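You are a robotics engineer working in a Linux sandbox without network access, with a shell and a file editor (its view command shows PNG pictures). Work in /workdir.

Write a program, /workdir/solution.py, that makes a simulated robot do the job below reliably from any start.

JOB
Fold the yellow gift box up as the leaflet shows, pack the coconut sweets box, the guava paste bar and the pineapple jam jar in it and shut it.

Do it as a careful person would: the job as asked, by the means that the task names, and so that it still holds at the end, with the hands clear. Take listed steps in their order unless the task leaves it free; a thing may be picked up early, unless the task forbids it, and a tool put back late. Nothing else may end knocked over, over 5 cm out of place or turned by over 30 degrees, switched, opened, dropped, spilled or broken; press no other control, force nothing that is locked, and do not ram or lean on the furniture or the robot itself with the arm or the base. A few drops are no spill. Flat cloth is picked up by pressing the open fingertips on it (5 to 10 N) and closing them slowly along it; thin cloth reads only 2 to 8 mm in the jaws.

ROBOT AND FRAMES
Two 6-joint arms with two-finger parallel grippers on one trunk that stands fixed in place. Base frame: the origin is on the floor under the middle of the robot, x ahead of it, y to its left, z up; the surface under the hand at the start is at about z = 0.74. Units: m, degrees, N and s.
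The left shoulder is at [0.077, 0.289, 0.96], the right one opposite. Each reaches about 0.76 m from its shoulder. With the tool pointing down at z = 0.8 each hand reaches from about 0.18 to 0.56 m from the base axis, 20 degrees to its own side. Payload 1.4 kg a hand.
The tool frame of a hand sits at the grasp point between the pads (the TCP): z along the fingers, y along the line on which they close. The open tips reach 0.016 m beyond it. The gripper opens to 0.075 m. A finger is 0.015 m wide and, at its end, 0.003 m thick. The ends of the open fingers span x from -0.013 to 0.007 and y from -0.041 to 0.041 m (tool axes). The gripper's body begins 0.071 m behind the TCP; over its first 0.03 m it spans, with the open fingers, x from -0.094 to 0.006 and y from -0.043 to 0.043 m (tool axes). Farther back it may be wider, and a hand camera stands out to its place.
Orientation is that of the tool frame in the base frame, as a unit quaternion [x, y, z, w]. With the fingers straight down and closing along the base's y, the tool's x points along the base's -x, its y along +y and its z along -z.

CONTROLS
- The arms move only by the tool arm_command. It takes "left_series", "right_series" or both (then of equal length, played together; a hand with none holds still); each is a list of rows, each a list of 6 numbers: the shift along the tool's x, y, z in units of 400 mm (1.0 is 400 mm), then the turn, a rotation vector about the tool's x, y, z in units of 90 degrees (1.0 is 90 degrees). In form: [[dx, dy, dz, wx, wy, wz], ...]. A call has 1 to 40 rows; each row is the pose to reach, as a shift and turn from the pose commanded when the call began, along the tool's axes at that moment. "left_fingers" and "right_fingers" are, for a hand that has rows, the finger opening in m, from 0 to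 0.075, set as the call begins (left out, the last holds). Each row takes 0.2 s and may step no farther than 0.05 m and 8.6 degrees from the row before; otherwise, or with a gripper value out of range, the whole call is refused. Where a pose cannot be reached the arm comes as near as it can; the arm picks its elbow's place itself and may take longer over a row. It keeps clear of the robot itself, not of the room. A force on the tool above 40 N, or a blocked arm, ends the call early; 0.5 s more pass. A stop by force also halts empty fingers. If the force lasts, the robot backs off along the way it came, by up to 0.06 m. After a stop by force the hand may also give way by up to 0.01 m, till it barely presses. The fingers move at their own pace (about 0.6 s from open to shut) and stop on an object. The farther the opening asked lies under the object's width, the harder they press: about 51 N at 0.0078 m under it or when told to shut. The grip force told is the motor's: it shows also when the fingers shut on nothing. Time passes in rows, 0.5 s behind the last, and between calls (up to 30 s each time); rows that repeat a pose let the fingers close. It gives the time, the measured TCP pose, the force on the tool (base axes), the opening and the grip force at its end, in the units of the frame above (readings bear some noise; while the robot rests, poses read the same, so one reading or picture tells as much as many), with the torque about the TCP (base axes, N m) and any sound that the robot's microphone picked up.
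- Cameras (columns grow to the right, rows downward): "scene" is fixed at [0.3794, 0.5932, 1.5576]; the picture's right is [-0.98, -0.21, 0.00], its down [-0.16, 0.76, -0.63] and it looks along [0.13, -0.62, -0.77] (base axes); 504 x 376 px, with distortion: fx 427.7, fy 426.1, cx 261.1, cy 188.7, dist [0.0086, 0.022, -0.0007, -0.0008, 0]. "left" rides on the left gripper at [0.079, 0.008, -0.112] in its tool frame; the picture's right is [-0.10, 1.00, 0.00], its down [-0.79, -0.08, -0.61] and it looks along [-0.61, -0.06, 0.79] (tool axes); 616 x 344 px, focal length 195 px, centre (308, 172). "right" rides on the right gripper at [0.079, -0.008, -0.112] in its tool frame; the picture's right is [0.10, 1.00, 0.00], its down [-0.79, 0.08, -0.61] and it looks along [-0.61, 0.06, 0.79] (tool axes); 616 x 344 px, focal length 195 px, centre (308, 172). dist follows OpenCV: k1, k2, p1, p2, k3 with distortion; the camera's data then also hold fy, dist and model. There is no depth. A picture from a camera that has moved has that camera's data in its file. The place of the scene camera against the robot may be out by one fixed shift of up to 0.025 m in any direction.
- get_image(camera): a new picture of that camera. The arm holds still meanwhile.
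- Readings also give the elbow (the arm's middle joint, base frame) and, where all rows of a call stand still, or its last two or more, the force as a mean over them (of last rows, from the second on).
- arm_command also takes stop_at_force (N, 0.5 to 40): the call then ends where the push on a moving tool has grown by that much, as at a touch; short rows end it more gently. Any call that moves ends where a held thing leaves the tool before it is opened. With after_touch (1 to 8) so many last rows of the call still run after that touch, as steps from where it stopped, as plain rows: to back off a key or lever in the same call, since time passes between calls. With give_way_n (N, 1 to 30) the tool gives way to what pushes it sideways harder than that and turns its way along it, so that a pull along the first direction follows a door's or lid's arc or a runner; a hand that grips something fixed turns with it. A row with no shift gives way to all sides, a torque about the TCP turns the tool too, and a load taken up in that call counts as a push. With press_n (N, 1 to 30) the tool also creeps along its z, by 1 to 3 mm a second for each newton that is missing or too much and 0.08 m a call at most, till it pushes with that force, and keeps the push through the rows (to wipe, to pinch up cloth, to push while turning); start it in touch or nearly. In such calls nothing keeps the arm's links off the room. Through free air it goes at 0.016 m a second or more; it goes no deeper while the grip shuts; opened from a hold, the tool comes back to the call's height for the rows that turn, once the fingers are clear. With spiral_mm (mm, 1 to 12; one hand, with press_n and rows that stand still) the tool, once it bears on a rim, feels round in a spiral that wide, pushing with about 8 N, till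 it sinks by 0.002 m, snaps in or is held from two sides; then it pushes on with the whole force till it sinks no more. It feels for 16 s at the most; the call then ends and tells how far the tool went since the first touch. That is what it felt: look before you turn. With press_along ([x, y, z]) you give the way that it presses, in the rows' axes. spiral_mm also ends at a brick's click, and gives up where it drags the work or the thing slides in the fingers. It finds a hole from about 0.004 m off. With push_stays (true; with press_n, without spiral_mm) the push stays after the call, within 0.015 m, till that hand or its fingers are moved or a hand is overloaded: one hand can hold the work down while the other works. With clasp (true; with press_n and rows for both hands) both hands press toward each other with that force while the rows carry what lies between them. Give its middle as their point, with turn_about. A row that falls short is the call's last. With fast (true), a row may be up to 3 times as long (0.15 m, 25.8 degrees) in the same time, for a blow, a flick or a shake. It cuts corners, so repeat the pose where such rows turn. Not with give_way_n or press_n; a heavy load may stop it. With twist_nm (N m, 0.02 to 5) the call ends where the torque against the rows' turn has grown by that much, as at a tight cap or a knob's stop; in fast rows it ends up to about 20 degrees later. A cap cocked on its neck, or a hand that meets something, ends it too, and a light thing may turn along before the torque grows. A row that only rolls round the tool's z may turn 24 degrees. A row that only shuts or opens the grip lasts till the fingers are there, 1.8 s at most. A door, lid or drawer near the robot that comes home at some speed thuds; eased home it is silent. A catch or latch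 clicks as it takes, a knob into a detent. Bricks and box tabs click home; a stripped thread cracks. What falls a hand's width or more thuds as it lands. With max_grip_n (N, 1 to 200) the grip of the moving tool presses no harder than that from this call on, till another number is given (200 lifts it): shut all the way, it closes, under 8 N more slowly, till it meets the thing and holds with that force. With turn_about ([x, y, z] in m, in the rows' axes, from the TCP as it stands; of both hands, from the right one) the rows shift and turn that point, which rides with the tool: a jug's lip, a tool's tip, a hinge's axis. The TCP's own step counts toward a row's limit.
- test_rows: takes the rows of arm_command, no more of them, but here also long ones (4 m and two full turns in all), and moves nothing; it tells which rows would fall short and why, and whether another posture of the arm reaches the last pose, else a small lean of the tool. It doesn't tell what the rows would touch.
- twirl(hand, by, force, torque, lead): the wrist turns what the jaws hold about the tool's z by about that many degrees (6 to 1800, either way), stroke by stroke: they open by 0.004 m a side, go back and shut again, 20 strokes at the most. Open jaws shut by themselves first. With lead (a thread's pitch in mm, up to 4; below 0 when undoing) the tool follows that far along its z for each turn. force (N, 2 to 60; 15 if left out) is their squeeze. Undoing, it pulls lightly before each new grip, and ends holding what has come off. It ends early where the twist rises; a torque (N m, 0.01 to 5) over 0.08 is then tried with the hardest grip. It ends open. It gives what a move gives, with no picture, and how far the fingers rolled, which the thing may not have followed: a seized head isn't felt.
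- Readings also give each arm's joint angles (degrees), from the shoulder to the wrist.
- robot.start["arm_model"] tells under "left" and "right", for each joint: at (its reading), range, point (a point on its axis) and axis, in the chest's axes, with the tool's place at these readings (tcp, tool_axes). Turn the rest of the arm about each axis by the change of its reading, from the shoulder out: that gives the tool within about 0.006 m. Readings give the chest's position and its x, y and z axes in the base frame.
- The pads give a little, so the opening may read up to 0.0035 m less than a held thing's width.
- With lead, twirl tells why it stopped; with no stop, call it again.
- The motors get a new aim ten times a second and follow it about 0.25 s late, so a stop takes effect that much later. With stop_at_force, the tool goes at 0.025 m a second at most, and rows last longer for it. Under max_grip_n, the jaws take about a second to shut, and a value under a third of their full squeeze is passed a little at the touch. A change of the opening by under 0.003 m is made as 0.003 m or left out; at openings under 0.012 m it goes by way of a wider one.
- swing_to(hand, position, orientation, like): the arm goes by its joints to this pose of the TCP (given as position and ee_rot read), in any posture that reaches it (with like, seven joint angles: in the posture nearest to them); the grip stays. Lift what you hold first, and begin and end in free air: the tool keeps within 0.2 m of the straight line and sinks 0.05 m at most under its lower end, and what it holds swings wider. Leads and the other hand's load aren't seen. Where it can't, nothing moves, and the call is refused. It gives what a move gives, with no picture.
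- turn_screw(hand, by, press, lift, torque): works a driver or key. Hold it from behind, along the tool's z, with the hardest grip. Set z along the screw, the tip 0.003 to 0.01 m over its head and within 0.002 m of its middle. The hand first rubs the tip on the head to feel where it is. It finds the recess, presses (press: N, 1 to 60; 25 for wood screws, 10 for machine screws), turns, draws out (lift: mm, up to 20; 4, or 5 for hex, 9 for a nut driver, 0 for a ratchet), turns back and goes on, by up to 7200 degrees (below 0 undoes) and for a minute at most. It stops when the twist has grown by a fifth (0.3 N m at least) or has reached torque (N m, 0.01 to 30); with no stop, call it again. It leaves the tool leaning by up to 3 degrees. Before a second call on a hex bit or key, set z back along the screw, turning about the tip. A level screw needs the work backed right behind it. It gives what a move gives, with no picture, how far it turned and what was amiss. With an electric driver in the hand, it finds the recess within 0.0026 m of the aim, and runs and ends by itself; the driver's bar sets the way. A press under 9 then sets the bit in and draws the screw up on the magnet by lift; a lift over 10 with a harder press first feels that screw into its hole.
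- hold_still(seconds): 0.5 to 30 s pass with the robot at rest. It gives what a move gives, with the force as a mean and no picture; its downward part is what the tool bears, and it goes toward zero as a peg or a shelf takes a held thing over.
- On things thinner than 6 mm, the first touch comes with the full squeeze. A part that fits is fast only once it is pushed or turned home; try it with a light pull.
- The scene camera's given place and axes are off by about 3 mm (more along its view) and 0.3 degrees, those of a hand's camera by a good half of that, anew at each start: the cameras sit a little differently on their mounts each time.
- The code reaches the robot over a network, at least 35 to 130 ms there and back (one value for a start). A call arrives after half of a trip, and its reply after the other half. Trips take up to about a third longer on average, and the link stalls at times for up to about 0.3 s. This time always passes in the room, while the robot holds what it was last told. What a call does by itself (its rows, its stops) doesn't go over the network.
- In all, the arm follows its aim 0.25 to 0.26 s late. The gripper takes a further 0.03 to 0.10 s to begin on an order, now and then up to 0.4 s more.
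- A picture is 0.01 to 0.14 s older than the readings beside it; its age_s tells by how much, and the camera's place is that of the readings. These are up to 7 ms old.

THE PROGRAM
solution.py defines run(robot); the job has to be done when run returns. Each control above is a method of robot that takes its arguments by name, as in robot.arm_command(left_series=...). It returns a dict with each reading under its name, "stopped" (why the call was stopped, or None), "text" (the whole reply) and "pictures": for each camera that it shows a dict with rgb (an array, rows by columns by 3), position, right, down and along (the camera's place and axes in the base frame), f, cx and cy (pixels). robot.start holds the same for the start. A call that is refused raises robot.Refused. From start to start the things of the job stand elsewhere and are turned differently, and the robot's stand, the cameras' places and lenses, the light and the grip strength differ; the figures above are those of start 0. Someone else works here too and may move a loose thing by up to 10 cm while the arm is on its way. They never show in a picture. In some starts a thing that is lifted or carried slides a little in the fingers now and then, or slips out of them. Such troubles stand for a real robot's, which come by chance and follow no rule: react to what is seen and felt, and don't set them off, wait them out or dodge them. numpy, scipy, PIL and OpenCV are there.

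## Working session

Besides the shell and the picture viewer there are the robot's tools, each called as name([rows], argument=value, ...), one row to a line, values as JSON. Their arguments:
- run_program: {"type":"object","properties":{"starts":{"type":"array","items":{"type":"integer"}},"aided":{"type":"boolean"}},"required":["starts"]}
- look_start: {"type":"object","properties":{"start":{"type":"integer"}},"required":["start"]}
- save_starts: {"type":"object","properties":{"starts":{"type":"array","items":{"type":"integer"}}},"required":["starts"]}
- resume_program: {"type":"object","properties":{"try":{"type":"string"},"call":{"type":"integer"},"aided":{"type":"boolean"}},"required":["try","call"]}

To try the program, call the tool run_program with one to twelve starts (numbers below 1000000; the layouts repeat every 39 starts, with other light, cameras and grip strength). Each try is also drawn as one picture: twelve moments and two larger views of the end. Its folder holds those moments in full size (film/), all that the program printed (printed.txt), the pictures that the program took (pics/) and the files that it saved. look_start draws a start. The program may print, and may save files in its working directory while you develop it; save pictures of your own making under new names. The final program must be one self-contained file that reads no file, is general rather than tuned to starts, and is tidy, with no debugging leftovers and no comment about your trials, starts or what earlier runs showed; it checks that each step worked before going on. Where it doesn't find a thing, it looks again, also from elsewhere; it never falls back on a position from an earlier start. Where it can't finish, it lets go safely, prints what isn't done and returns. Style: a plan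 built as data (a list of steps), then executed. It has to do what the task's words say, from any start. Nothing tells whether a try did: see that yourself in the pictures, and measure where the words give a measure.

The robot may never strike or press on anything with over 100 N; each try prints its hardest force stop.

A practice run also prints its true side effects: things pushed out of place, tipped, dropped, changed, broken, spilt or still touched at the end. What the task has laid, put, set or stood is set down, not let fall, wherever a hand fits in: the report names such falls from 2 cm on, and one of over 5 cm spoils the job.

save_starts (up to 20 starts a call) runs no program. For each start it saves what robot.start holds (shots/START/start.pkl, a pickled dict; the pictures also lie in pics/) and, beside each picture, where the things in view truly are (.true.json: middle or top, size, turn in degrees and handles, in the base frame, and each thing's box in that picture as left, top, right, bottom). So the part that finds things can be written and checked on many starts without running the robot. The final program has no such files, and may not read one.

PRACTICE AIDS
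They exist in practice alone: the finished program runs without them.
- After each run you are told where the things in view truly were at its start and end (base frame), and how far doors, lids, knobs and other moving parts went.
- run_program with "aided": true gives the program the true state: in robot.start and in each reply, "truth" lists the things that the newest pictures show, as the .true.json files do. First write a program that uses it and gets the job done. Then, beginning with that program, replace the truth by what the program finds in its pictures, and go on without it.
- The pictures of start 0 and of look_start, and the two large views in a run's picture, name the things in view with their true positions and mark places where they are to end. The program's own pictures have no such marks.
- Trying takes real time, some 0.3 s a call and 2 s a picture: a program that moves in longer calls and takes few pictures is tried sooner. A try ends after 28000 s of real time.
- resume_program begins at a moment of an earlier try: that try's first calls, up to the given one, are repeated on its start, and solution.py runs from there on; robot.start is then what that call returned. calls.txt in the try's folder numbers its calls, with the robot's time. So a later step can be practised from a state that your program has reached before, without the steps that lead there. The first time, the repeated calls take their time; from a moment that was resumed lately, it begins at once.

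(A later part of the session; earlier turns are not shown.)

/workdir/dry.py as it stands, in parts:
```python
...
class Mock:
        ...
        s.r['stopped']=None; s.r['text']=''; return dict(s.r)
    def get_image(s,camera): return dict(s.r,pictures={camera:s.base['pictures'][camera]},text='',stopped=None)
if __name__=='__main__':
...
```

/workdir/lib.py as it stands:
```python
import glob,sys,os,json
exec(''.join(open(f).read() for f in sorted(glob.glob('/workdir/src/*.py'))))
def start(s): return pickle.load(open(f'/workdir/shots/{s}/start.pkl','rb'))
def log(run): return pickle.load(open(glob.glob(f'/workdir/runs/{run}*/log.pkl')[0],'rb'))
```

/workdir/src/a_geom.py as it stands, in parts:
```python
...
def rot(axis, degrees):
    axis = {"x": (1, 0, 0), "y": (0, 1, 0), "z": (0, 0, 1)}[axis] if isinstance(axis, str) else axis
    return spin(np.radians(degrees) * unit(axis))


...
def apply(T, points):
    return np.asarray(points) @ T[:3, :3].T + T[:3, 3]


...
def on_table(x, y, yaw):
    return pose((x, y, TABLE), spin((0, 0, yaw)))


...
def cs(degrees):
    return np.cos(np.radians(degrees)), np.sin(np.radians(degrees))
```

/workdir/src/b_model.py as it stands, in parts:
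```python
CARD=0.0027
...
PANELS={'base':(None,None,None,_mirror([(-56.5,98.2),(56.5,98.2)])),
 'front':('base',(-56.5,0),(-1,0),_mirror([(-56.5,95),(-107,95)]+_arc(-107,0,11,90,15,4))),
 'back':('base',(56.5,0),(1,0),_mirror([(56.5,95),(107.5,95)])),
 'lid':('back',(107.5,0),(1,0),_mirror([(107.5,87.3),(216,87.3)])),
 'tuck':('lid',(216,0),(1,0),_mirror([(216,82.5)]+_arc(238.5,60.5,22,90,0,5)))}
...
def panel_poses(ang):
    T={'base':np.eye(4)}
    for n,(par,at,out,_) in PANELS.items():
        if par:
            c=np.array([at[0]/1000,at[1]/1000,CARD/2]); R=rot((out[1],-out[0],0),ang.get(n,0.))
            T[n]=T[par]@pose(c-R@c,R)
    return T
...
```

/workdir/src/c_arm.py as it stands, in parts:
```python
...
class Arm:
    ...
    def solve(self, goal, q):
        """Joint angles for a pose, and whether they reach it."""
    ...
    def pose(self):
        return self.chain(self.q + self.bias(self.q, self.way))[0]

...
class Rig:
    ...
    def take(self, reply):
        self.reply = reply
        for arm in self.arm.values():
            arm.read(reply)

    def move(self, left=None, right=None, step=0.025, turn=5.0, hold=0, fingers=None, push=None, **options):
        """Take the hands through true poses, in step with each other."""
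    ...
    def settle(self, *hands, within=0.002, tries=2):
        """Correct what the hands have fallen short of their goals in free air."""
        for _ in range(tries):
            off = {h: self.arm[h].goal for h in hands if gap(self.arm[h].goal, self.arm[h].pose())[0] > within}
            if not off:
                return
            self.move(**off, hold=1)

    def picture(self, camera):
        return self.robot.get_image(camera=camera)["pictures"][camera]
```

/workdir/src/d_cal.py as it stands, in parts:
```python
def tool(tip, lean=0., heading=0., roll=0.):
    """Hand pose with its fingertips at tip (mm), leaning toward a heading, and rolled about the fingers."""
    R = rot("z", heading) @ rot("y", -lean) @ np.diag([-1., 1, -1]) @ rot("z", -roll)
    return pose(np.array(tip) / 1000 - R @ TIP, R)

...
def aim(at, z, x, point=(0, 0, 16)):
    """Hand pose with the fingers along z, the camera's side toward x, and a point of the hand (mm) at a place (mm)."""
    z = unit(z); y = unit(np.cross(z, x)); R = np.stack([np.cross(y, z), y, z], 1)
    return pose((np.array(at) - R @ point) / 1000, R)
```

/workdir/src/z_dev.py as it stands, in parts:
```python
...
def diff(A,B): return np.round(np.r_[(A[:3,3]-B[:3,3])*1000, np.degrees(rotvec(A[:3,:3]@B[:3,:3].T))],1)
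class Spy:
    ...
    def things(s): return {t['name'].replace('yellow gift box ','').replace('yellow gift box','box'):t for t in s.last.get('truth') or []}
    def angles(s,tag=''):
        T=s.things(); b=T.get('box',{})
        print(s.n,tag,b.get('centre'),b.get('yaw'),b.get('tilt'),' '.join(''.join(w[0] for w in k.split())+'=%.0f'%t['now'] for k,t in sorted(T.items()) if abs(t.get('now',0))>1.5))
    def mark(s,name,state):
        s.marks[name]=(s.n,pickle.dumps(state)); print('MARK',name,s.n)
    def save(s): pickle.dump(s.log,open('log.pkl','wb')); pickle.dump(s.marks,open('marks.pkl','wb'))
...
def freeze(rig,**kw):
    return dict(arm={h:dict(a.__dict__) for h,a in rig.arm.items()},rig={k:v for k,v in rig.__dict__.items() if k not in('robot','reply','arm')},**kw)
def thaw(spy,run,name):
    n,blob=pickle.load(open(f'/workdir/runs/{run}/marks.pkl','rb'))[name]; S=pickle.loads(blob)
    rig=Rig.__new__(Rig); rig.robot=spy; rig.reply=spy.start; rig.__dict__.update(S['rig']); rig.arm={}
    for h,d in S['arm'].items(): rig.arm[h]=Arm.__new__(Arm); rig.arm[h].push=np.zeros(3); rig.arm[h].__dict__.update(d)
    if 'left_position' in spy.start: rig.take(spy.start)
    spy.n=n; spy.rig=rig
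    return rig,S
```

```bash
cd /workdir && cat > e14.py <<'EOF'
def run(robot):
    spy=Spy(robot); rig,S=thaw(spy,'022_start7','edge'); B=S['B']
    try:
        A=rig.arm['left']
        def tips():
            w=A.width/2; return (apply(inv(B)@A.pose(),np.array([[0,-w,.016],[0,w,.016]]))*1000).round(1).tolist()
        def rep(t=''): print(tips(),round(A.width*1000,1),rig.reply['left_grip_force'],rig.reply['left_wrist_force'],rig.reply['left_ft_torque'],end=' '); spy.angles(t)
        def P(u,z,tilt,w):
            c,s=cs(tilt); Z=(-s,0,-c); X=(0,1,0)
            pt=np.array([0,w/2,16.])
            if aim((0,0,0),Z,X)[0,1]<0: pt[1]*=-1
            return B@aim((u,30,z),Z,X,pt)
        rig.move(left=P(-48,30,-14,72),fingers={'left':.072}); rig.settle('left'); rep()
        rig.move(left=P(-48,3,-14,72),step=.006); rep()
        rig.move(left=[A.goal]*3,push={'left':(0,0,-12)}); rep()
        rig.move(fingers={'left':0},hold=8,max_grip_n=8); rep('shut')
        for t in (-7,0,7,14,21,28):
            rig.move(left=P(-53,3,t,A.width*1000),turn=2.5); rep(t)
        rig.picture('scene')
        for t in (20,10,0):
            rig.move(left=P(-53,3,t,A.width*1000),turn=2.5,fingers={'left':0},max_grip_n=12); rep(t)
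        spy.mark('pinch',freeze(rig,B=B))
        rig.move(fingers={'left':.072},hold=4); rep('open')
        rig.move(left=P(-30,80,0,72),push={'left':(0,0,0)}); rep('free')
        rig.picture('scene');spy.angles('free')
    finally: spy.save()
EOF
./mk e14.py; python3 dry.py 022 27
```

```text
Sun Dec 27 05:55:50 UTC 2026
dry ok
```

resume_program(try="022_start7", call=27, aided=true)

```text
start 7: the program ran to its end; ended at 72 s after 18 calls; force stops 0; side effects: none; picture: runs/027_start7/film.png
truly, at the start (base frame, m): yellow gift box middle [0.481, 0.098, 0.741], turned -84.0 degrees; coconut sweets box middle [0.59, -0.188, 0.765], turned -86.0 degrees; yellow gift box inside top [0.485, 0.099, 0.743], turned -84.0 degrees; guava paste bar middle [0.505, -0.188, 0.762], turned -86.0 degrees; pineapple jam jar middle [0.423, -0.189, 0.769], turned -89.0 degrees; yellow gift box front wall middle [0.399, 0.09, 0.741], turned to 0.0 degrees (shut 90.0, open 0.0); yellow gift box left front ear middle [0.389, 0.209, 0.741], turned to -0.0 degrees (shut 90.0, open 0.0); yellow gift box right front ear middle [0.412, -0.029, 0.741], turned to -0.0 degrees (shut 90.0, open 0.0); yellow gift box left outer wall middle [0.469, 0.222, 0.741], turned to -0.0 degrees (shut 90.0, open 0.0); yellow gift box left wall top middle [0.466, 0.25, 0.741], turned to 0.0 degrees (shut 90.0, open 0.0); sweets board middle [0.505, -0.188, 0.745], turned -89.0 degrees; yellow gift box left inner wall middle [0.463, 0.278, 0.741], turned to 0.0 degrees (shut 90.0, open 0.0); yellow gift box right inner wall middle [0.498, -0.082, 0.741], turned to 0.0 degrees (shut 90.0, open 0.0); yellow gift box right outer wall middle [0.493, -0.025, 0.741],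 turned to -0.0 degrees (shut 90.0, open 0.0); yellow gift box right wall top middle [0.496, -0.054, 0.741], turned to 0.0 degrees (shut 90.0, open 0.0); yellow gift box back wall middle [0.563, 0.106, 0.741], turned to -0.0 degrees (shut 90.0, open 0.0)
truly, at the end (base frame, m): yellow gift box middle [0.379, 0.097, 0.742], turned -77.0 degrees; coconut sweets box middle [0.59, -0.188, 0.765], turned -86.0 degrees; yellow gift box inside top [0.383, 0.098, 0.743], turned -77.0 degrees; guava paste bar middle [0.505, -0.188, 0.762], turned -86.0 degrees; pineapple jam jar middle [0.423, -0.189, 0.769], turned -89.0 degrees; yellow gift box front wall middle [0.301, 0.079, 0.749], turned to 18.3 degrees (shut 90.0, open 0.0); yellow gift box left front ear middle [0.275, 0.196, 0.749], turned to 0.0 degrees (shut 90.0, open 0.0); yellow gift box left outer wall middle [0.351, 0.218, 0.742], turned to 0.0 degrees (shut 90.0, open 0.0); yellow gift box left wall top middle [0.344, 0.246, 0.742], turned to 0.0 degrees (shut 90.0, open 0.0); yellow gift box right inner wall middle [0.421, -0.079, 0.742], turned to -0.0 degrees (shut 90.0, open 0.0); yellow gift box right front ear middle [0.329, -0.037, 0.749], turned to -0.0 degrees (shut 90.0, open 0.0); yellow gift box right wall top middle [0.414, -0.051, 0.742], turned to -0.0 degrees (shut 90.0, open 0.0); yellow gift box back wall middle [0.459, 0.116, 0.742], turned to -0.0 degrees (shut 90.0, open 0.0); sweets board middle [0.505, -0.188, 0.745], turned -89.0 degrees; yellow gift box left inner wall middle [0.338, 0.274, 0.742], turned to 0.0 degrees (shut 90.0, open 0.0); yellow gift box right outer wall middle [0.408, -0.023, 0.742], turned to 0.2 degrees (shut 90.0, open 0.0)
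truly, parts that move: yellow gift box front wall turns from 90 (shut) to 0 (open) degrees: 0 at the start, 0 to 50.2 on the way, 18.3 at the end; yellow gift box left front ear turns from 90 (shut) to 0 (open) degrees: -0 at the start, -0 to -0 on the way, 0 at the end; yellow gift box right front ear turns from 90 (shut) to 0 (open) degrees: -0 at the start, -0 to -0 on the way, -0 at the end; yellow gift box left outer wall turns from 90 (shut) to 0 (open) degrees: -0 at the start, -0 to -0 on the way, 0 at the end; yellow gift box left wall top turns from 90 (shut) to 0 (open) degrees: 0 at the start, 0 to 0 on the way, 0 at the end; yellow gift box left inner wall turns from 90 (shut) to 0 (open) degrees: 0 at the start, 0 to 0 on the way, 0 at the end; yellow gift box right inner wall turns from 90 (shut) to 0 (open) degrees: 0 at the start, 0 to 0 on the way, -0 at the end; yellow gift box right outer wall turns from 90 (shut) to 0 (open) degrees: -0 at the start, -0 to 0.2 on the way, 0.2 at the end
[[-119.2, 29.2, 11.5], [-47.2, 28.8, 29.2]] 74.1 0.0 [1.6, -2.0, 0.6] [-0.01, 0.0, 0.0] 29  [0.374, 0.096, 0.742] -77.0 0 
[[-121.5, 32.6, -14.5], [-49.5, 32.8, 3.0]] 74.1 0.1 [-0.4, 0.8, 3.0] [0.02, -0.02, 0.01] 30  [0.375, 0.096, 0.741] -77.0 0 
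[[-123.1, 32.3, -16.3], [-51.0, 32.5, 0.8]] 74.1 0.0 [-3.0, -2.2, 14.3] [0.11, -0.5, -0.02] 31  [0.375, 0.097, 0.741] -77.0 0 
[[-109.2, 32.9, -13.6], [-54.9, 32.7, 1.0]] 56.2 10.3 [-2.1, -1.9, 16.9] [0.05, -0.53, -0.04] 32 shut [0.374, 0.096, 0.741] -77.0 0 
[[-109.1, 32.7, -6.6], [-53.8, 32.4, 1.2]] 55.9 9.5 [-3.6, -1.0, 13.7] [0.08, -0.54, -0.04] 33 -7 [0.374, 0.096, 0.741] -77.0 0 fw=10
[[-109.1, 33.1, 0.7], [-53.6, 32.7, 1.4]] 55.6 7.7 [-3.9, 0.7, 12.3] [0.09, -0.59, -0.1] 34 0 [0.374, 0.096, 0.741] -77.0 0 fw=18
[[-108.0, 33.3, 7.4], [-53.2, 33.0, 1.7]] 55.1 5.5 [-3.7, -0.2, 13.6] [0.1, -0.61, -0.08] 35 7 [0.374, 0.096, 0.741] -77.0 0 fw=26
[[-105.7, 33.1, 14.3], [-52.9, 32.9, 2.0]] 54.3 7.3 [-3.8, 0.9, 13.2] [0.07, -0.56, -0.04] 36 14 [0.374, 0.096, 0.741] -77.0 0 fw=34
[[-102.8, 33.6, 20.7], [-53.4, 33.5, 2.0]] 52.8 5.3 [-3.6, 0.8, 12.9] [0.02, -0.51, -0.08] 37 21 [0.374, 0.096, 0.741] -77.0 0 fw=43
[[-99.5, 33.4, 26.0], [-54.1, 33.4, 2.3]] 51.2 4.0 [-2.4, 0.2, 11.5] [0.12, -0.36, 0.04] 38 28 [0.374, 0.096, 0.741] -77.0 0 fw=50
[[-101.8, 33.1, 19.8], [-58.3, 33.0, 3.5]] 46.5 9.7 [0.3, 0.1, 11.2] [-0.06, -0.23, -0.07] 40 20 [0.376, 0.097, 0.741] -77.0 0 fw=37
[[-104.3, 33.0, 12.1], [-58.7, 33.1, 3.1]] 46.5 9.3 [0.2, -1.0, 12.1] [-0.02, -0.26, -0.09] 41 10 [0.376, 0.097, 0.742] -77.0 0 fw=27
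[[-106.4, 32.4, 4.0], [-59.9, 32.5, 2.8]] 46.5 9.3 [-0.8, -0.7, 12.2] [0.04, -0.23, -0.03] 42 0 [0.376, 0.097, 0.743] -77.0 1 fw=19
MARK pinch 42
[[-122.3, 32.9, 3.9], [-51.1, 33.2, 2.2]] 71.2 0.0 [-2.1, -0.6, 9.9] [0.11, -0.33, -0.06] 43 open [0.379, 0.097, 0.742] -77.0 0 fw=18
[[-98.0, 25.0, 78.8], [-26.5, 24.9, 79.4]] 71.5 0.0 [-0.1, -0.8, -0.9] [-0.05, 0.03, 0.02] 44 free [0.379, 0.097, 0.742] -77.0 0 fw=18
45 free [0.379, 0.097, 0.742] -77.0 0 fw=18
```

```bash
cd /workdir
cat >> src/d_cal.py <<'EOF'

def hinge(name, angles={}):
    """Frame of a crease in the box: x into the flat panel, y along the crease, z up."""
    parent, at, out, _ = PANELS[name]
    return panel_poses(angles)[parent] @ pose((at[0] / 1000, at[1] / 1000, CARD / 2), rot("z", np.degrees(np.arctan2(out[1], out[0]))))

def jaws(angle, out, along, lean=0., camera=1, up=0., tilt=None, gap=0.):
    """Hand pose in a crease's frame: fingertips at a point of the flap, fingers in the flap's plane toward the crease."""
    point = rot("y", -angle) @ np.array([out, along, up])
    R = rot("y", -(angle if tilt is None else tilt)) @ rot("z", lean)
    return aim(point, R @ (-1, 0, 0), R @ (0, camera, 0), (0, -camera * gap / 2, 16))
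EOF
cat > e15.py <<'EOF'
def run(robot):
    spy=Spy(robot); rig,S=thaw(spy,'022_start7','edge'); B=S['B']
    try:
        h='right'; A=rig.arm[h]
        def tips():
            w=A.width/2; return (apply(inv(B)@A.pose(),np.array([[0,-w,.016],[0,w,.016]]))*1000).round(1).tolist()
        def rep(t=''): print(tips(),round(A.width*1000,1),rig.reply[h+'_grip_force'],rig.reply[h+'_wrist_force'],end=' '); spy.angles(t)
        H=B@hinge('front')
        P=lambda r,z,t,w: H@jaws(0,r,30,15,1,z,90+t,w)
        rig.move(left=tool((330,300,900),10,0)); rig.move(right=P(-9,60,-14,72),fingers={h:.072}); rig.picture('scene')
        rig.move(right=P(-9,20,-14,72)); rig.settle(h); rep()
        rig.move(right=P(-9,2,-14,72),step=.006); rep()
        rig.move(right=[A.goal]*3,push={h:(0,0,-12)}); rep()
        rig.move(fingers={h:0},hold=8,max_grip_n=8); rep('shut')
        for t in (0,25,45):
            rig.move(right=P(-4,2,t,A.width*1000),turn=3); rep(t)
        rig.move(fingers={h:.06},hold=3); rep('open')
        rig.move(right=P(-4,2,45,60),push={h:(0,0,0)}); rep()
        J=lambda a,r=18,**k: H@jaws(a,r,30,15,1,**k)
        rig.move(right=[P(-4,15,10,60),J(65)]); rep('straddle')
        rig.move(fingers={h:0},hold=4,max_grip_n=25); rep('pinch')
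        spy.mark('pinch',freeze(rig,B=B))
        for top in (95,115,135,150):
            rig.move(right=[J(a) for a in np.linspace(top-40,top,5)],push={h:(0,0,-3)}); rep(top)
            rig.move(right=[J(a) for a in np.linspace(top,top-35,5)]); rep()
            rig.move(fingers={h:.04},hold=3); rep('rest')
            if top<150: rig.move(fingers={h:0},hold=4)
        rig.move(right=J(115,80),push={h:(0,0,0)}); robot.hold_still(seconds=20)
        rig.picture('scene');spy.angles('free')
    finally: spy.save()
EOF
./mk e15.py; python3 dry.py 022 27; python3 -c "
from lib import *
print(hinge('front')); P=hinge('front')@jaws(0,-9,30,15,1,2,76,72); print(P,apply(P,[[0,-.036,.016],[0,.036,.016]]))"
```

```text
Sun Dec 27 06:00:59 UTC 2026
[[-1.     -0.      0.     -0.0565]
 [ 0.     -1.      0.      0.    ]
 [ 0.      0.      1.      0.0014]
 [ 0.      0.      0.      1.    ]]
[[ 0.0626 -0.9703  0.2337 -0.0862]
 [-0.9659  0.      0.2588 -0.0341]
 [-0.2511 -0.2419 -0.9372  0.0096]
 [ 0.      0.      0.      1.    ]] [[-0.0475 -0.03    0.0033]
 [-0.1174 -0.03   -0.0141]]Traceback (most recent call last):
  File "/workdir/dry.py", line 31, in <module>
    with contextlib.redirect_stdout(io.StringIO()): runpy.run_path('/workdir/solution.py')['run'](Mock(st))
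                                                    ~~~~~~~~~~~~~~~~~~~~~~~~~~~~~~~~~~~~~~~~~~~~~^^^^^^^^^^
  File "/workdir/solution.py", line 407, in run
    rig.move(right=P(-4,2,t,A.width*1000),turn=3); rep(t)
    ~~~~~~~~^^^^^^^^^^^^^^^^^^^^^^^^^^^^^^^^^^^^^
  File "/workdir/solution.py", line 252, in move
    plans[h] = arm.motor_path(p, np.linspace(before, arm.push, len(p) + 1)[1:])
               ~~~~~~~~~~~~~~^^^^^^^^^^^^^^^^^^^^^^^^^^^^^^^^^^^^^^^^^^^^^^^^^^
  File "/workdir/solution.py", line 217, in motor_path
    raise Trouble(f"the {self.hand} arm can't reach {np.round(goal[:3, 3], 3)} {np.degrees(aim).round()}")
<run_path>.Trouble: the right arm can't reach [0.339 0.053 0.756] [ 45.  89.  23.  87.  63. -61.]
```

```bash
cd /workdir && sed -i 's/30,15,1/30,30,1/g' e15.py; ./mk e15.py; python3 dry.py 022 27 2>&1 | tail -3
```

```text
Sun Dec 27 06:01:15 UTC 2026
  File "/workdir/solution.py", line 217, in motor_path
    raise Trouble(f"the {self.hand} arm can't reach {np.round(goal[:3, 3], 3)} {np.degrees(aim).round()}")
<run_path>.Trouble: the right arm can't reach [0.341 0.049 0.754] [ 39.  96.  13.  92.  51. -64.]
```

```bash
cd /workdir && cat >> geo.py <<'EOF'
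def ik(h,T,margin=4.):
    a=ARM[h]; best=None
    for q0 in (a.q0,np.radians([30 if h=='left' else -30,50,60,40,90,0])):
        q,ok=a.solve(T,q0)
        q=(q-a.limits.mean(1)+np.pi)%(2*np.pi)-np.pi+a.limits.mean(1)
        if ok:
            m=np.degrees(np.diff(a.limits)[:,0]/2-np.abs(q-a.limits.mean(1))); m[2]=min(m[2],np.degrees(q[2])-15)
            if best is None or m.min()>best[1]: best=(q,m.min(),int(m.argmin())+1)
            if best[1]>0: break
    return best or (None,-99,0)
EOF
cat > a10.py <<'EOF'
from geo import *
H=on_table(.365,.12,0)@hinge('front')
for h,along,cam in (('right',40,1),('right',70,1),('left',-40,-1),('left',-40,1)):
    print(h,along,cam)
    for lean in (-15,0,15,30,45):
        row=[]
        for t in range(-45,61,15):
            q,m,j=ik(h,H@jaws(0,-4,along,lean*(1 if h=='right' else -1),cam,2,90+t,50)); row.append('%4d/%d'%(m,j))
        print('%3d'%lean,*row)
EOF
python3 a10.py
```

```text
right 40 1
-15   33/4   28/4   17/4  -99/0  -99/0  -99/0  -99/0  -99/0
  0   44/5   59/4   47/4   33/4   14/4  -99/0  -99/0  -99/0
 15   51/5   65/3   72/4   58/4   41/4   19/4  -99/0  -99/0
 30   45/4   49/3   56/3   65/3   58/5   46/4   22/4  -99/0
 45   19/4   37/4   43/3   51/3   49/5   38/5   28/5   19/5
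right 70 1
-15   41/5   36/4   27/4   13/4  -99/0  -99/0  -99/0  -99/0
  0   44/5   59/5   53/4   39/4   22/4   -6/4  -99/0  -99/0
 15   52/5   57/3   64/3   61/4   44/4   24/4  -10/4  -99/0
 30   38/3   42/3   49/3   59/3   57/5   46/5   23/4  -99/0
 45   12/4   31/3   37/3   45/3   48/5   37/5   28/5   19/5
left -40 -1
-15   34/3   39/3   46/3   50/4   34/4   17/4   -1/4  -23/4
  0   18/3   23/3   33/3   45/3   44/4   25/4    4/4  -17/4
 15    5/3   11/3   22/3   36/3   52/3   32/4   10/4  -11/4
 30  -22/4    3/3   14/3   29/3   45/3   37/4   16/4   -5/4
 45  -35/4    2/3   12/3   26/3   40/6   38/6   20/4    0/4
left -40 1
-15  -26/6  -19/6  -12/6   -5/6    1/6    7/6    1/4  -18/4
  0   -4/6   -2/6    0/6    5/6    9/6   13/6    8/4  -10/4
 15  -21/4    3/3   13/6   15/6   17/6   19/6   15/4   -3/4
 30  -19/4    6/3   15/3   24/6   25/6   25/6   21/4    3/4
 45    0/4   15/3   22/3   31/3   34/6   32/6   26/4    9/4
```

```bash
cd /workdir && sed -i 's/30,30,1/45,38,1/g; s/for top in (95,115,135,150)/for top in (95,115,130,145)/; s/top<150/top<145/' e15.py; ./mk e15.py; python3 dry.py 022 27 2>&1 | tail -3
```

```text
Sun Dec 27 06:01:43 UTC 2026
  File "/workdir/solution.py", line 217, in motor_path
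    raise Trouble(f"the {self.hand} arm can't reach {np.round(goal[:3, 3], 3)} {np.degrees(aim).round()}")
<run_path>.Trouble: the right arm can't reach [0.345 0.033 0.752] [ 35.  98.  14.  94.  44. -68.]
```

```bash
cd /workdir && sed -i "s/h='right'/h='left'/; s/45,38,1/-30,-15,-1/g; s/rig.move(left=tool((330,300,900),10,0)); //; s/right=/left=/g" e15.py; ./mk e15.py; python3 dry.py 022 27 2>&1 | tail -3
```

```text
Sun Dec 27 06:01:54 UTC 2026
    rig.move(left=J(115,80),push={h:(0,0,0)}); robot.hold_still(seconds=20)
                                               ^^^^^^^^^^^^^^^^
AttributeError: 'Mock' object has no attribute 'hold_still'
```

```bash
cd /workdir && sed -i "s/    def get_image(s,camera)/    def hold_still(s,seconds): return dict(s.r)\n    def get_image(s,camera)/" dry.py; python3 dry.py 022 27 2>&1 | tail -3
```

```text
dry ok
```

resume_program(try="022_start7", call=27, aided=true)

```text
start 7: the program ran to its end; ended at 131 s after 32 calls; force stops 0; side effects: none; picture: runs/028_start7/film.png
truly, at the start (base frame, m): yellow gift box middle [0.481, 0.098, 0.741], turned -84.0 degrees; coconut sweets box middle [0.59, -0.188, 0.765], turned -86.0 degrees; yellow gift box inside top [0.485, 0.099, 0.743], turned -84.0 degrees; guava paste bar middle [0.505, -0.188, 0.762], turned -86.0 degrees; pineapple jam jar middle [0.423, -0.189, 0.769], turned -89.0 degrees; yellow gift box front wall middle [0.399, 0.09, 0.741], turned to 0.0 degrees (shut 90.0, open 0.0); yellow gift box left front ear middle [0.389, 0.209, 0.741], turned to -0.0 degrees (shut 90.0, open 0.0); yellow gift box right front ear middle [0.412, -0.029, 0.741], turned to -0.0 degrees (shut 90.0, open 0.0); yellow gift box left outer wall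 middle [0.469, 0.222, 0.741], turned to -0.0 degrees (shut 90.0, open 0.0); yellow gift box left wall top middle [0.466, 0.25, 0.741], turned to 0.0 degrees (shut 90.0, open 0.0); sweets board middle [0.505, -0.188, 0.745], turned -89.0 degrees; yellow gift box left inner wall middle [0.463, 0.278, 0.741], turned to 0.0 degrees (shut 90.0, open 0.0); yellow gift box right inner wall middle [0.498, -0.082, 0.741], turned to 0.0 degrees (shut 90.0, open 0.0); yellow gift box right outer wall middle [0.493, -0.025, 0.741], turned to -0.0 degrees (shut 90.0, open 0.0); yellow gift box right wall top middle [0.496, -0.054, 0.741], turned to 0.0 degrees (shut 90.0, open 0.0); yellow gift box back wall middle [0.563, 0.106, 0.741], turned to -0.0 degrees (shut 90.0, open 0.0)
truly, at the end (base frame, m): yellow gift box middle [0.407, 0.083, 0.742], turned -78.0 degrees; coconut sweets box middle [0.59, -0.188, 0.765], turned -86.0 degrees; yellow gift box inside top [0.411, 0.084, 0.743], turned -78.0 degrees; guava paste bar middle [0.505, -0.189, 0.762], turned -86.0 degrees; pineapple jam jar middle [0.423, -0.191, 0.769], turned -89.0 degrees; yellow gift box front wall middle [0.345, 0.07, 0.766], turned to 74.1 degrees (shut 90.0, open 0.0); yellow gift box left front ear middle [0.32, 0.186, 0.765], turned to -1.1 degrees (shut 90.0, open 0.0); yellow gift box left outer wall middle [0.381, 0.204, 0.742], turned to 0.0 degrees (shut 90.0, open 0.0); yellow gift box left wall top middle [0.374, 0.233, 0.742], turned to 0.0 degrees (shut 90.0, open 0.0); yellow gift box left inner wall middle [0.368, 0.26, 0.742], turned to 0.0 degrees (shut 90.0, open 0.0); yellow gift box back wall middle [0.487, 0.101, 0.741], turned to 0.1 degrees (shut 90.0, open 0.0); yellow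 gift box left back ear middle [0.46, 0.217, 0.742], turned to 0.2 degrees (shut 90.0, open 0.0); yellow gift box right inner wall middle [0.446, -0.094, 0.742], turned to -0.0 degrees (shut 90.0, open 0.0); yellow gift box right wall top middle [0.44, -0.066, 0.742], turned to 0.0 degrees (shut 90.0, open 0.0); yellow gift box right front ear middle [0.371, -0.047, 0.765], turned to -1.1 degrees (shut 90.0, open 0.0); yellow gift box right outer wall middle [0.434, -0.038, 0.742], turned to 0.0 degrees (shut 90.0, open 0.0)
truly, parts that move: yellow gift box front wall turns from 90 (shut) to 0 (open) degrees: 0 at the start, 0 to 139.8 on the way, 74.1 at the end; yellow gift box left front ear turns from 90 (shut) to 0 (open) degrees: -0 at the start, -3.5 to -0 on the way, -1.1 at the end; yellow gift box right front ear turns from 90 (shut) to 0 (open) degrees: -0 at the start, -3.4 to -0 on the way, -1.1 at the end; yellow gift box left outer wall turns from 90 (shut) to 0 (open) degrees: -0 at the start, -0 to 0.2 on the way, 0 at the end; yellow gift box left wall top turns from 90 (shut) to 0 (open) degrees: 0 at the start, 0 to 0 on the way, 0 at the end; yellow gift box left inner wall turns from 90 (shut) to 0 (open) degrees: 0 at the start, 0 to 0 on the way, 0 at the end; yellow gift box right inner wall turns from 90 (shut) to 0 (open) degrees: 0 at the start, 0 to 0 on the way, -0 at the end; yellow gift box right outer wall turns from 90 (shut) to 0 (open) degrees: -0 at the start, -0 to 0.2 on the way, 0 at the end
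-13.6], [-48.5, 34.6, 3.6]] 74.1 0.0 [-2.4, 0.3, 7.5] 32  [0.375, 0.096, 0.742] -77.0 0 
[[-120.5, 35.7, -15.6], [-48.7, 35.7, 2.4]] 74.1 0.0 [-3.9, 0.8, 17.4] 33  [0.375, 0.096, 0.741] -77.0 0 
[[-107.3, 35.1, -13.2], [-51.7, 35.1, 2.3]] 57.7 10.4 [-2.6, 0.3, 15.4] 34 shut [0.375, 0.096, 0.741] -77.0 0 
[[-108.8, 35.0, 1.3], [-51.6, 34.9, 2.5]] 57.2 8.2 [-4.4, 0.5, 14.4] 35 0 [0.375, 0.096, 0.741] -77.0 0 fw=18
[[-99.8, 35.7, 24.8], [-50.5, 35.6, 3.3]] 53.8 4.8 [-2.5, 0.0, 14.5] 36 25 [0.375, 0.096, 0.741] -77.0 0 fw=47
[[-88.7, 36.5, 35.5], [-56.0, 36.9, 3.4]] 45.8 5.8 [-3.1, -0.5, 12.3] 37 45 [0.377, 0.096, 0.741] -77.0 0 fw=64
[[-96.8, 36.3, 44.9], [-56.3, 37.2, 2.8]] 58.5 0.0 [-2.8, 0.7, 13.3] 38 open [0.377, 0.096, 0.742] -77.0 0 fw=29
[[-98.5, 34.8, 49.5], [-57.6, 36.3, 6.4]] 59.5 0.0 [1.5, 0.1, 0.3] 39  [0.377, 0.096, 0.742] -77.0 0 fw=29
[[-99.1, 35.8, 0.6], [-44.2, 35.0, 23.5]] 59.5 0.2 [1.0, -0.5, 0.8] 40 straddle [0.375, 0.096, 0.742] -76.0 0 fw=29
[[-51.5, 30.9, 24.0], [-48.9, 31.0, 25.5]] 2.9 51.4 [-0.6, 1.8, 6.0] 41 pinch [0.402, 0.103, 0.741] -74.0 0 fw=57
MARK pinch 41
[[-36.7, 26.5, 29.1], [-33.8, 26.6, 29.1]] 2.9 25.8 [-1.5, 1.0, 12.4] 42 95 [0.403, 0.097, 0.741] -75.0 0 fw=88
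[[-58.6, 25.5, 23.0], [-56.1, 25.6, 24.6]] 2.9 25.6 [-0.8, -0.3, 8.3] 43  [0.397, 0.094, 0.741] -76.0 0 fw=55
[[-87.7, 40.8, -1.1], [-53.0, 40.5, 18.4]] 39.8 0.0 [-0.4, 0.0, -0.2] 44 rest [0.397, 0.094, 0.742] -76.0 0 fw=43
[[-36.1, 34.0, 21.1], [-33.6, 34.0, 20.1]] 2.6 26.3 [0.5, 1.7, 8.4] 46 115 [0.397, 0.087, 0.741] -75.0 0 fw=111
[[-61.6, 33.0, 22.5], [-59.1, 33.0, 23.0]] 2.6 27.0 [-0.5, -0.1, 6.1] 47  [0.382, 0.081, 0.741] -76.0 0 fw=79
[[-78.5, 33.4, 19.7], [-39.6, 33.6, 26.6]] 39.5 0.1 [0.4, -0.6, -0.6] 48 rest [0.384, 0.081, 0.742] -77.0 0 fw=56
[[-34.0, 30.6, 22.8], [-31.7, 30.6, 21.0]] 2.9 22.8 [1.9, 1.3, 8.9] 50 130 [0.393, 0.081, 0.741] -77.0 0 fw=126
[[-61.5, 32.6, 27.7], [-58.6, 32.7, 27.3]] 2.9 22.6 [0.3, 0.0, 8.6] 51  [0.375, 0.08, 0.741] -76.0 0 fw=95
[[-75.6, 30.9, 26.3], [-36.0, 31.3, 23.0]] 39.8 0.4 [0.4, 0.5, 1.3] 52 rest [0.383, 0.081, 0.742] -76.0 0 fw=69
[[-36.0, 31.0, 17.9], [-34.1, 31.0, 15.5]] 3.1 27.8 [-5.2, 3.0, 12.7] 54 145 [0.388, 0.081, 0.741] -76.0 0 fw=140 lfe=-4 rfe=-3
[[-56.1, 32.9, 24.0], [-53.7, 32.9, 23.0]] 2.6 26.0 [1.0, 1.1, 5.6] 55  [0.374, 0.081, 0.741] -76.0 0 fw=111
[[-69.0, 31.1, 24.3], [-31.4, 31.1, 11.2]] 39.8 0.5 [-0.2, 0.1, 0.5] 56 rest [0.387, 0.083, 0.741] -77.0 0 fw=80
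58 free [0.407, 0.083, 0.742] -78.0 0 fw=74
```

```bash
cd /workdir
cat > e16.py <<'EOF'
def run(robot):
    spy=Spy(robot); rig,S=thaw(spy,'028_start7','pinch'); B=S['B']
    try:
        h='left'; A=rig.arm[h]
        def fw(): return spy.things()['front wall']['now']
        def rep(t=''): print(t,rig.reply['t'],fw(),rig.reply[h+'_wrist_force'],rig.reply[h+'_ft_torque'])
        def wait(s): rig.take(spy.hold_still(seconds=s))
        H=on_table(.39,.09,.25)@hinge('front')
        J=lambda a,r=24,**k: H@jaws(a,r,-30,-15,-1,**k)
        for dwell in (0,30):
            rig.move(left=[J(a) for a in np.linspace(70,112,5)],push={h:(0,0,-1)}); rep('bent')
            for k in range(dwell//10): wait(10); rep('dwell')
            rig.move(left=[J(a) for a in np.linspace(112,70,5)],push={h:(0,0,0)}); rep()
            rig.move(fingers={h:.05},hold=2); rep('rest')
            for s in (1,2,4,8,15,30): wait(s); rep(' ')
            if not dwell: rig.move(left=J(58)); rig.move(fingers={h:0},hold=4)
    finally: spy.save()
EOF
./mk e16.py
```

```text
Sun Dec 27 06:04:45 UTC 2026
```

resume_program(try="028_start7", call=41, aided=true)

```text
start 7: the program ran to its end; ended at 253 s after 23 calls; force stops 0; side effects: none; picture: runs/029_start7/film.png
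truly, at the start (base frame, m): yellow gift box middle [0.481, 0.098, 0.741], turned -84.0 degrees; coconut sweets box middle [0.59, -0.188, 0.765], turned -86.0 degrees; yellow gift box inside top [0.485, 0.099, 0.743], turned -84.0 degrees; guava paste bar middle [0.505, -0.188, 0.762], turned -86.0 degrees; pineapple jam jar middle [0.423, -0.189, 0.769], turned -89.0 degrees; yellow gift box front wall middle [0.399, 0.09, 0.741], turned to 0.0 degrees (shut 90.0, open 0.0); yellow gift box left front ear middle [0.389, 0.209, 0.741], turned to -0.0 degrees (shut 90.0, open 0.0); yellow gift box right front ear middle [0.412, -0.029, 0.741], turned to -0.0 degrees (shut 90.0, open 0.0); yellow gift box left outer wall middle [0.469, 0.222, 0.741], turned to -0.0 degrees (shut 90.0, open 0.0); yellow gift box left wall top middle [0.466, 0.25, 0.741], turned to 0.0 degrees (shut 90.0, open 0.0); sweets board middle [0.505, -0.188, 0.745], turned -89.0 degrees; yellow gift box left inner wall middle [0.463, 0.278, 0.741], turned to 0.0 degrees (shut 90.0, open 0.0); yellow gift box right inner wall middle [0.498, -0.082, 0.741], turned to 0.0 degrees (shut 90.0, open 0.0); yellow gift box right outer wall middle [0.493, -0.025, 0.741], turned to -0.0 degrees (shut 90.0, open 0.0); yellow gift box right wall top middle [0.496, -0.054, 0.741], turned to 0.0 degrees (shut 90.0, open 0.0); yellow gift box back wall middle [0.563, 0.106, 0.741], turned to -0.0 degrees (shut 90.0, open 0.0)
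truly, at the end (base frame, m): yellow gift box middle [0.393, 0.081, 0.742], turned -76.0 degrees; coconut sweets box middle [0.59, -0.188, 0.765], turned -86.0 degrees; yellow gift box inside top [0.397, 0.082, 0.743], turned -76.0 degrees; guava paste bar middle [0.505, -0.189, 0.762], turned -86.0 degrees; pineapple jam jar middle [0.423, -0.19, 0.769], turned -89.0 degrees; yellow gift box front wall middle [0.328, 0.065, 0.764], turned to 64.5 degrees (shut 90.0, open 0.0); yellow gift box left front ear middle [0.299, 0.181, 0.763], turned to 0.0 degrees (shut 90.0, open 0.0); yellow gift box left outer wall middle [0.363, 0.202, 0.742], turned to 0.4 degrees (shut 90.0, open 0.0); yellow gift box left wall top middle [0.356, 0.23, 0.742], turned to 0.0 degrees (shut 90.0, open 0.0); yellow gift box left inner wall middle [0.349, 0.257, 0.742], turned to -0.0 degrees (shut 90.0, open 0.0); yellow gift box right inner wall middle [0.438, -0.094, 0.743], turned to 0.0 degrees (shut 90.0, open 0.0); yellow gift box back wall middle [0.473, 0.102, 0.742], turned to -0.0 degrees (shut 90.0, open 0.0); yellow gift box right front ear middle [0.358, -0.051, 0.763], turned to 0.0 degrees (shut 90.0, open 0.0); yellow gift box right wall top middle [0.431, -0.067, 0.742], turned to 0.2 degrees (shut 90.0, open 0.0); yellow gift box left back ear middle [0.442, 0.217, 0.742], turned to 0.5 degrees (shut 90.0, open 0.0); yellow gift box right outer wall middle [0.424, -0.039, 0.742], turned to 0.8 degrees (shut 90.0, open 0.0)
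truly, parts that move: yellow gift box front wall turns from 90 (shut) to 0 (open) degrees: 0 at the start, 0 to 109.8 on the way, 64.5 at the end; yellow gift box left front ear turns from 90 (shut) to 0 (open) degrees: -0 at the start, -0 to -0 on the way, 0 at the end; yellow gift box right front ear turns from 90 (shut) to 0 (open) degrees: -0 at the start, -0 to -0 on the way, 0 at the end; yellow gift box left outer wall turns from 90 (shut) to 0 (open) degrees: -0 at the start, -0 to 0.5 on the way, 0.4 at the end; yellow gift box left wall top turns from 90 (shut) to 0 (open) degrees: 0 at the start, 0 to 0 on the way, 0 at the end; yellow gift box left inner wall turns from 90 (shut) to 0 (open) degrees: 0 at the start, 0 to 0 on the way, -0 at the end; yellow gift box right inner wall turns from 90 (shut) to 0 (open) degrees: 0 at the start, 0 to 0 on the way, 0 at the end; yellow gift box right outer wall turns from 90 (shut) to 0 (open) degrees: -0 at the start, -0 to 1 on the way, 0.8 at the end
bent 75.2 107.0 [-0.5, -0.5, 5.2] [0.27, -0.15, 0.02]
 78.5 69.0 [-0.5, -1.0, 3.2] [-0.05, -0.03, 0.01]
rest 80.1 54.5 [0.6, -0.3, 0.7] [0.04, 0.04, -0.01]
  81.7 54.5 [0.3, -0.9, 0.2] [0.0, 0.06, -0.02]
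  84.4 54.5 [0.4, -0.2, 0.3] [0.02, 0.02, 0.0]
  89.0 54.5 [0.8, 0.0, 0.4] [0.02, 0.01, -0.04]
  97.6 54.5 [0.9, -0.2, 0.5] [-0.02, 0.04, -0.04]
  113.3 54.5 [0.4, -0.6, -0.4] [0.03, 0.03, -0.01]
  144.1 54.5 [0.5, -0.5, -0.1] [-0.01, 0.05, 0.02]
bent 152.2 109.5 [-1.2, 0.7, 2.5] [0.15, -0.16, 0.03]
dwell 162.9 109.5 [-0.9, 0.3, 2.4] [0.11, -0.14, 0.01]
dwell 173.5 109.7 [-0.3, 0.3, 2.0] [0.11, -0.11, 0.01]
dwell 184.2 109.8 [-0.4, 0.3, 1.7] [0.11, -0.14, 0.01]
 187.4 69.9 [-0.1, 0.0, 1.8] [-0.03, -0.01, 0.0]
rest 188.9 64.5 [0.4, -0.6, -0.4] [-0.01, 0.02, -0.02]
  190.5 64.5 [0.8, 0.9, 0.2] [-0.02, 0.03, -0.01]
  193.2 64.5 [1.4, 0.1, 0.1] [0.0, 0.0, -0.02]
  197.8 64.5 [0.4, -0.4, -0.7] [0.03, 0.0, -0.03]
  206.5 64.5 [0.3, 0.4, -0.6] [-0.03, 0.02, -0.05]
  222.2 64.5 [-0.5, 0.4, -0.8] [-0.01, 0.01, -0.03]
  252.9 64.5 [1.2, -0.4, 0.6] [0.01, 0.0, -0.01]
```

```bash
cd /workdir && ls && ls runs | tail -10 && wc -l src/*.py && cat mk
```

```text
__pycache__
a1.py
a10.py
a2.py
a3.py
a4.py
a5.py
a6.py
a7.py
a8.py
a9.py
blank.py
calib.pkl
dev.py
dry.py
e1.py
e10.py
e11.py
e12.py
e13.py
e14.py
e15.py
e16.py
e2.py
e3.py
e4.py
e5.py
e6.py
e7.py
e8.py
e9.py
flat.py
geo.py
kin.py
leaf.py
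lib.py
mk
model.py
pics
runs
shots
solution.py
src
start0
top.py
v
020_start7
021_start7
022_start7
023_start7
024_start7
025_start7
026_start7
027_start7
028_start7
029_start7
   65 src/a_geom.py
   68 src/b_model.py
  158 src/c_arm.py
   54 src/d_cal.py
   46 src/z_dev.py
  391 total
#!/bin/bash
cd /workdir; cat src/*.py "$@" > solution.py; python3 -m py_compile solution.py; date
```

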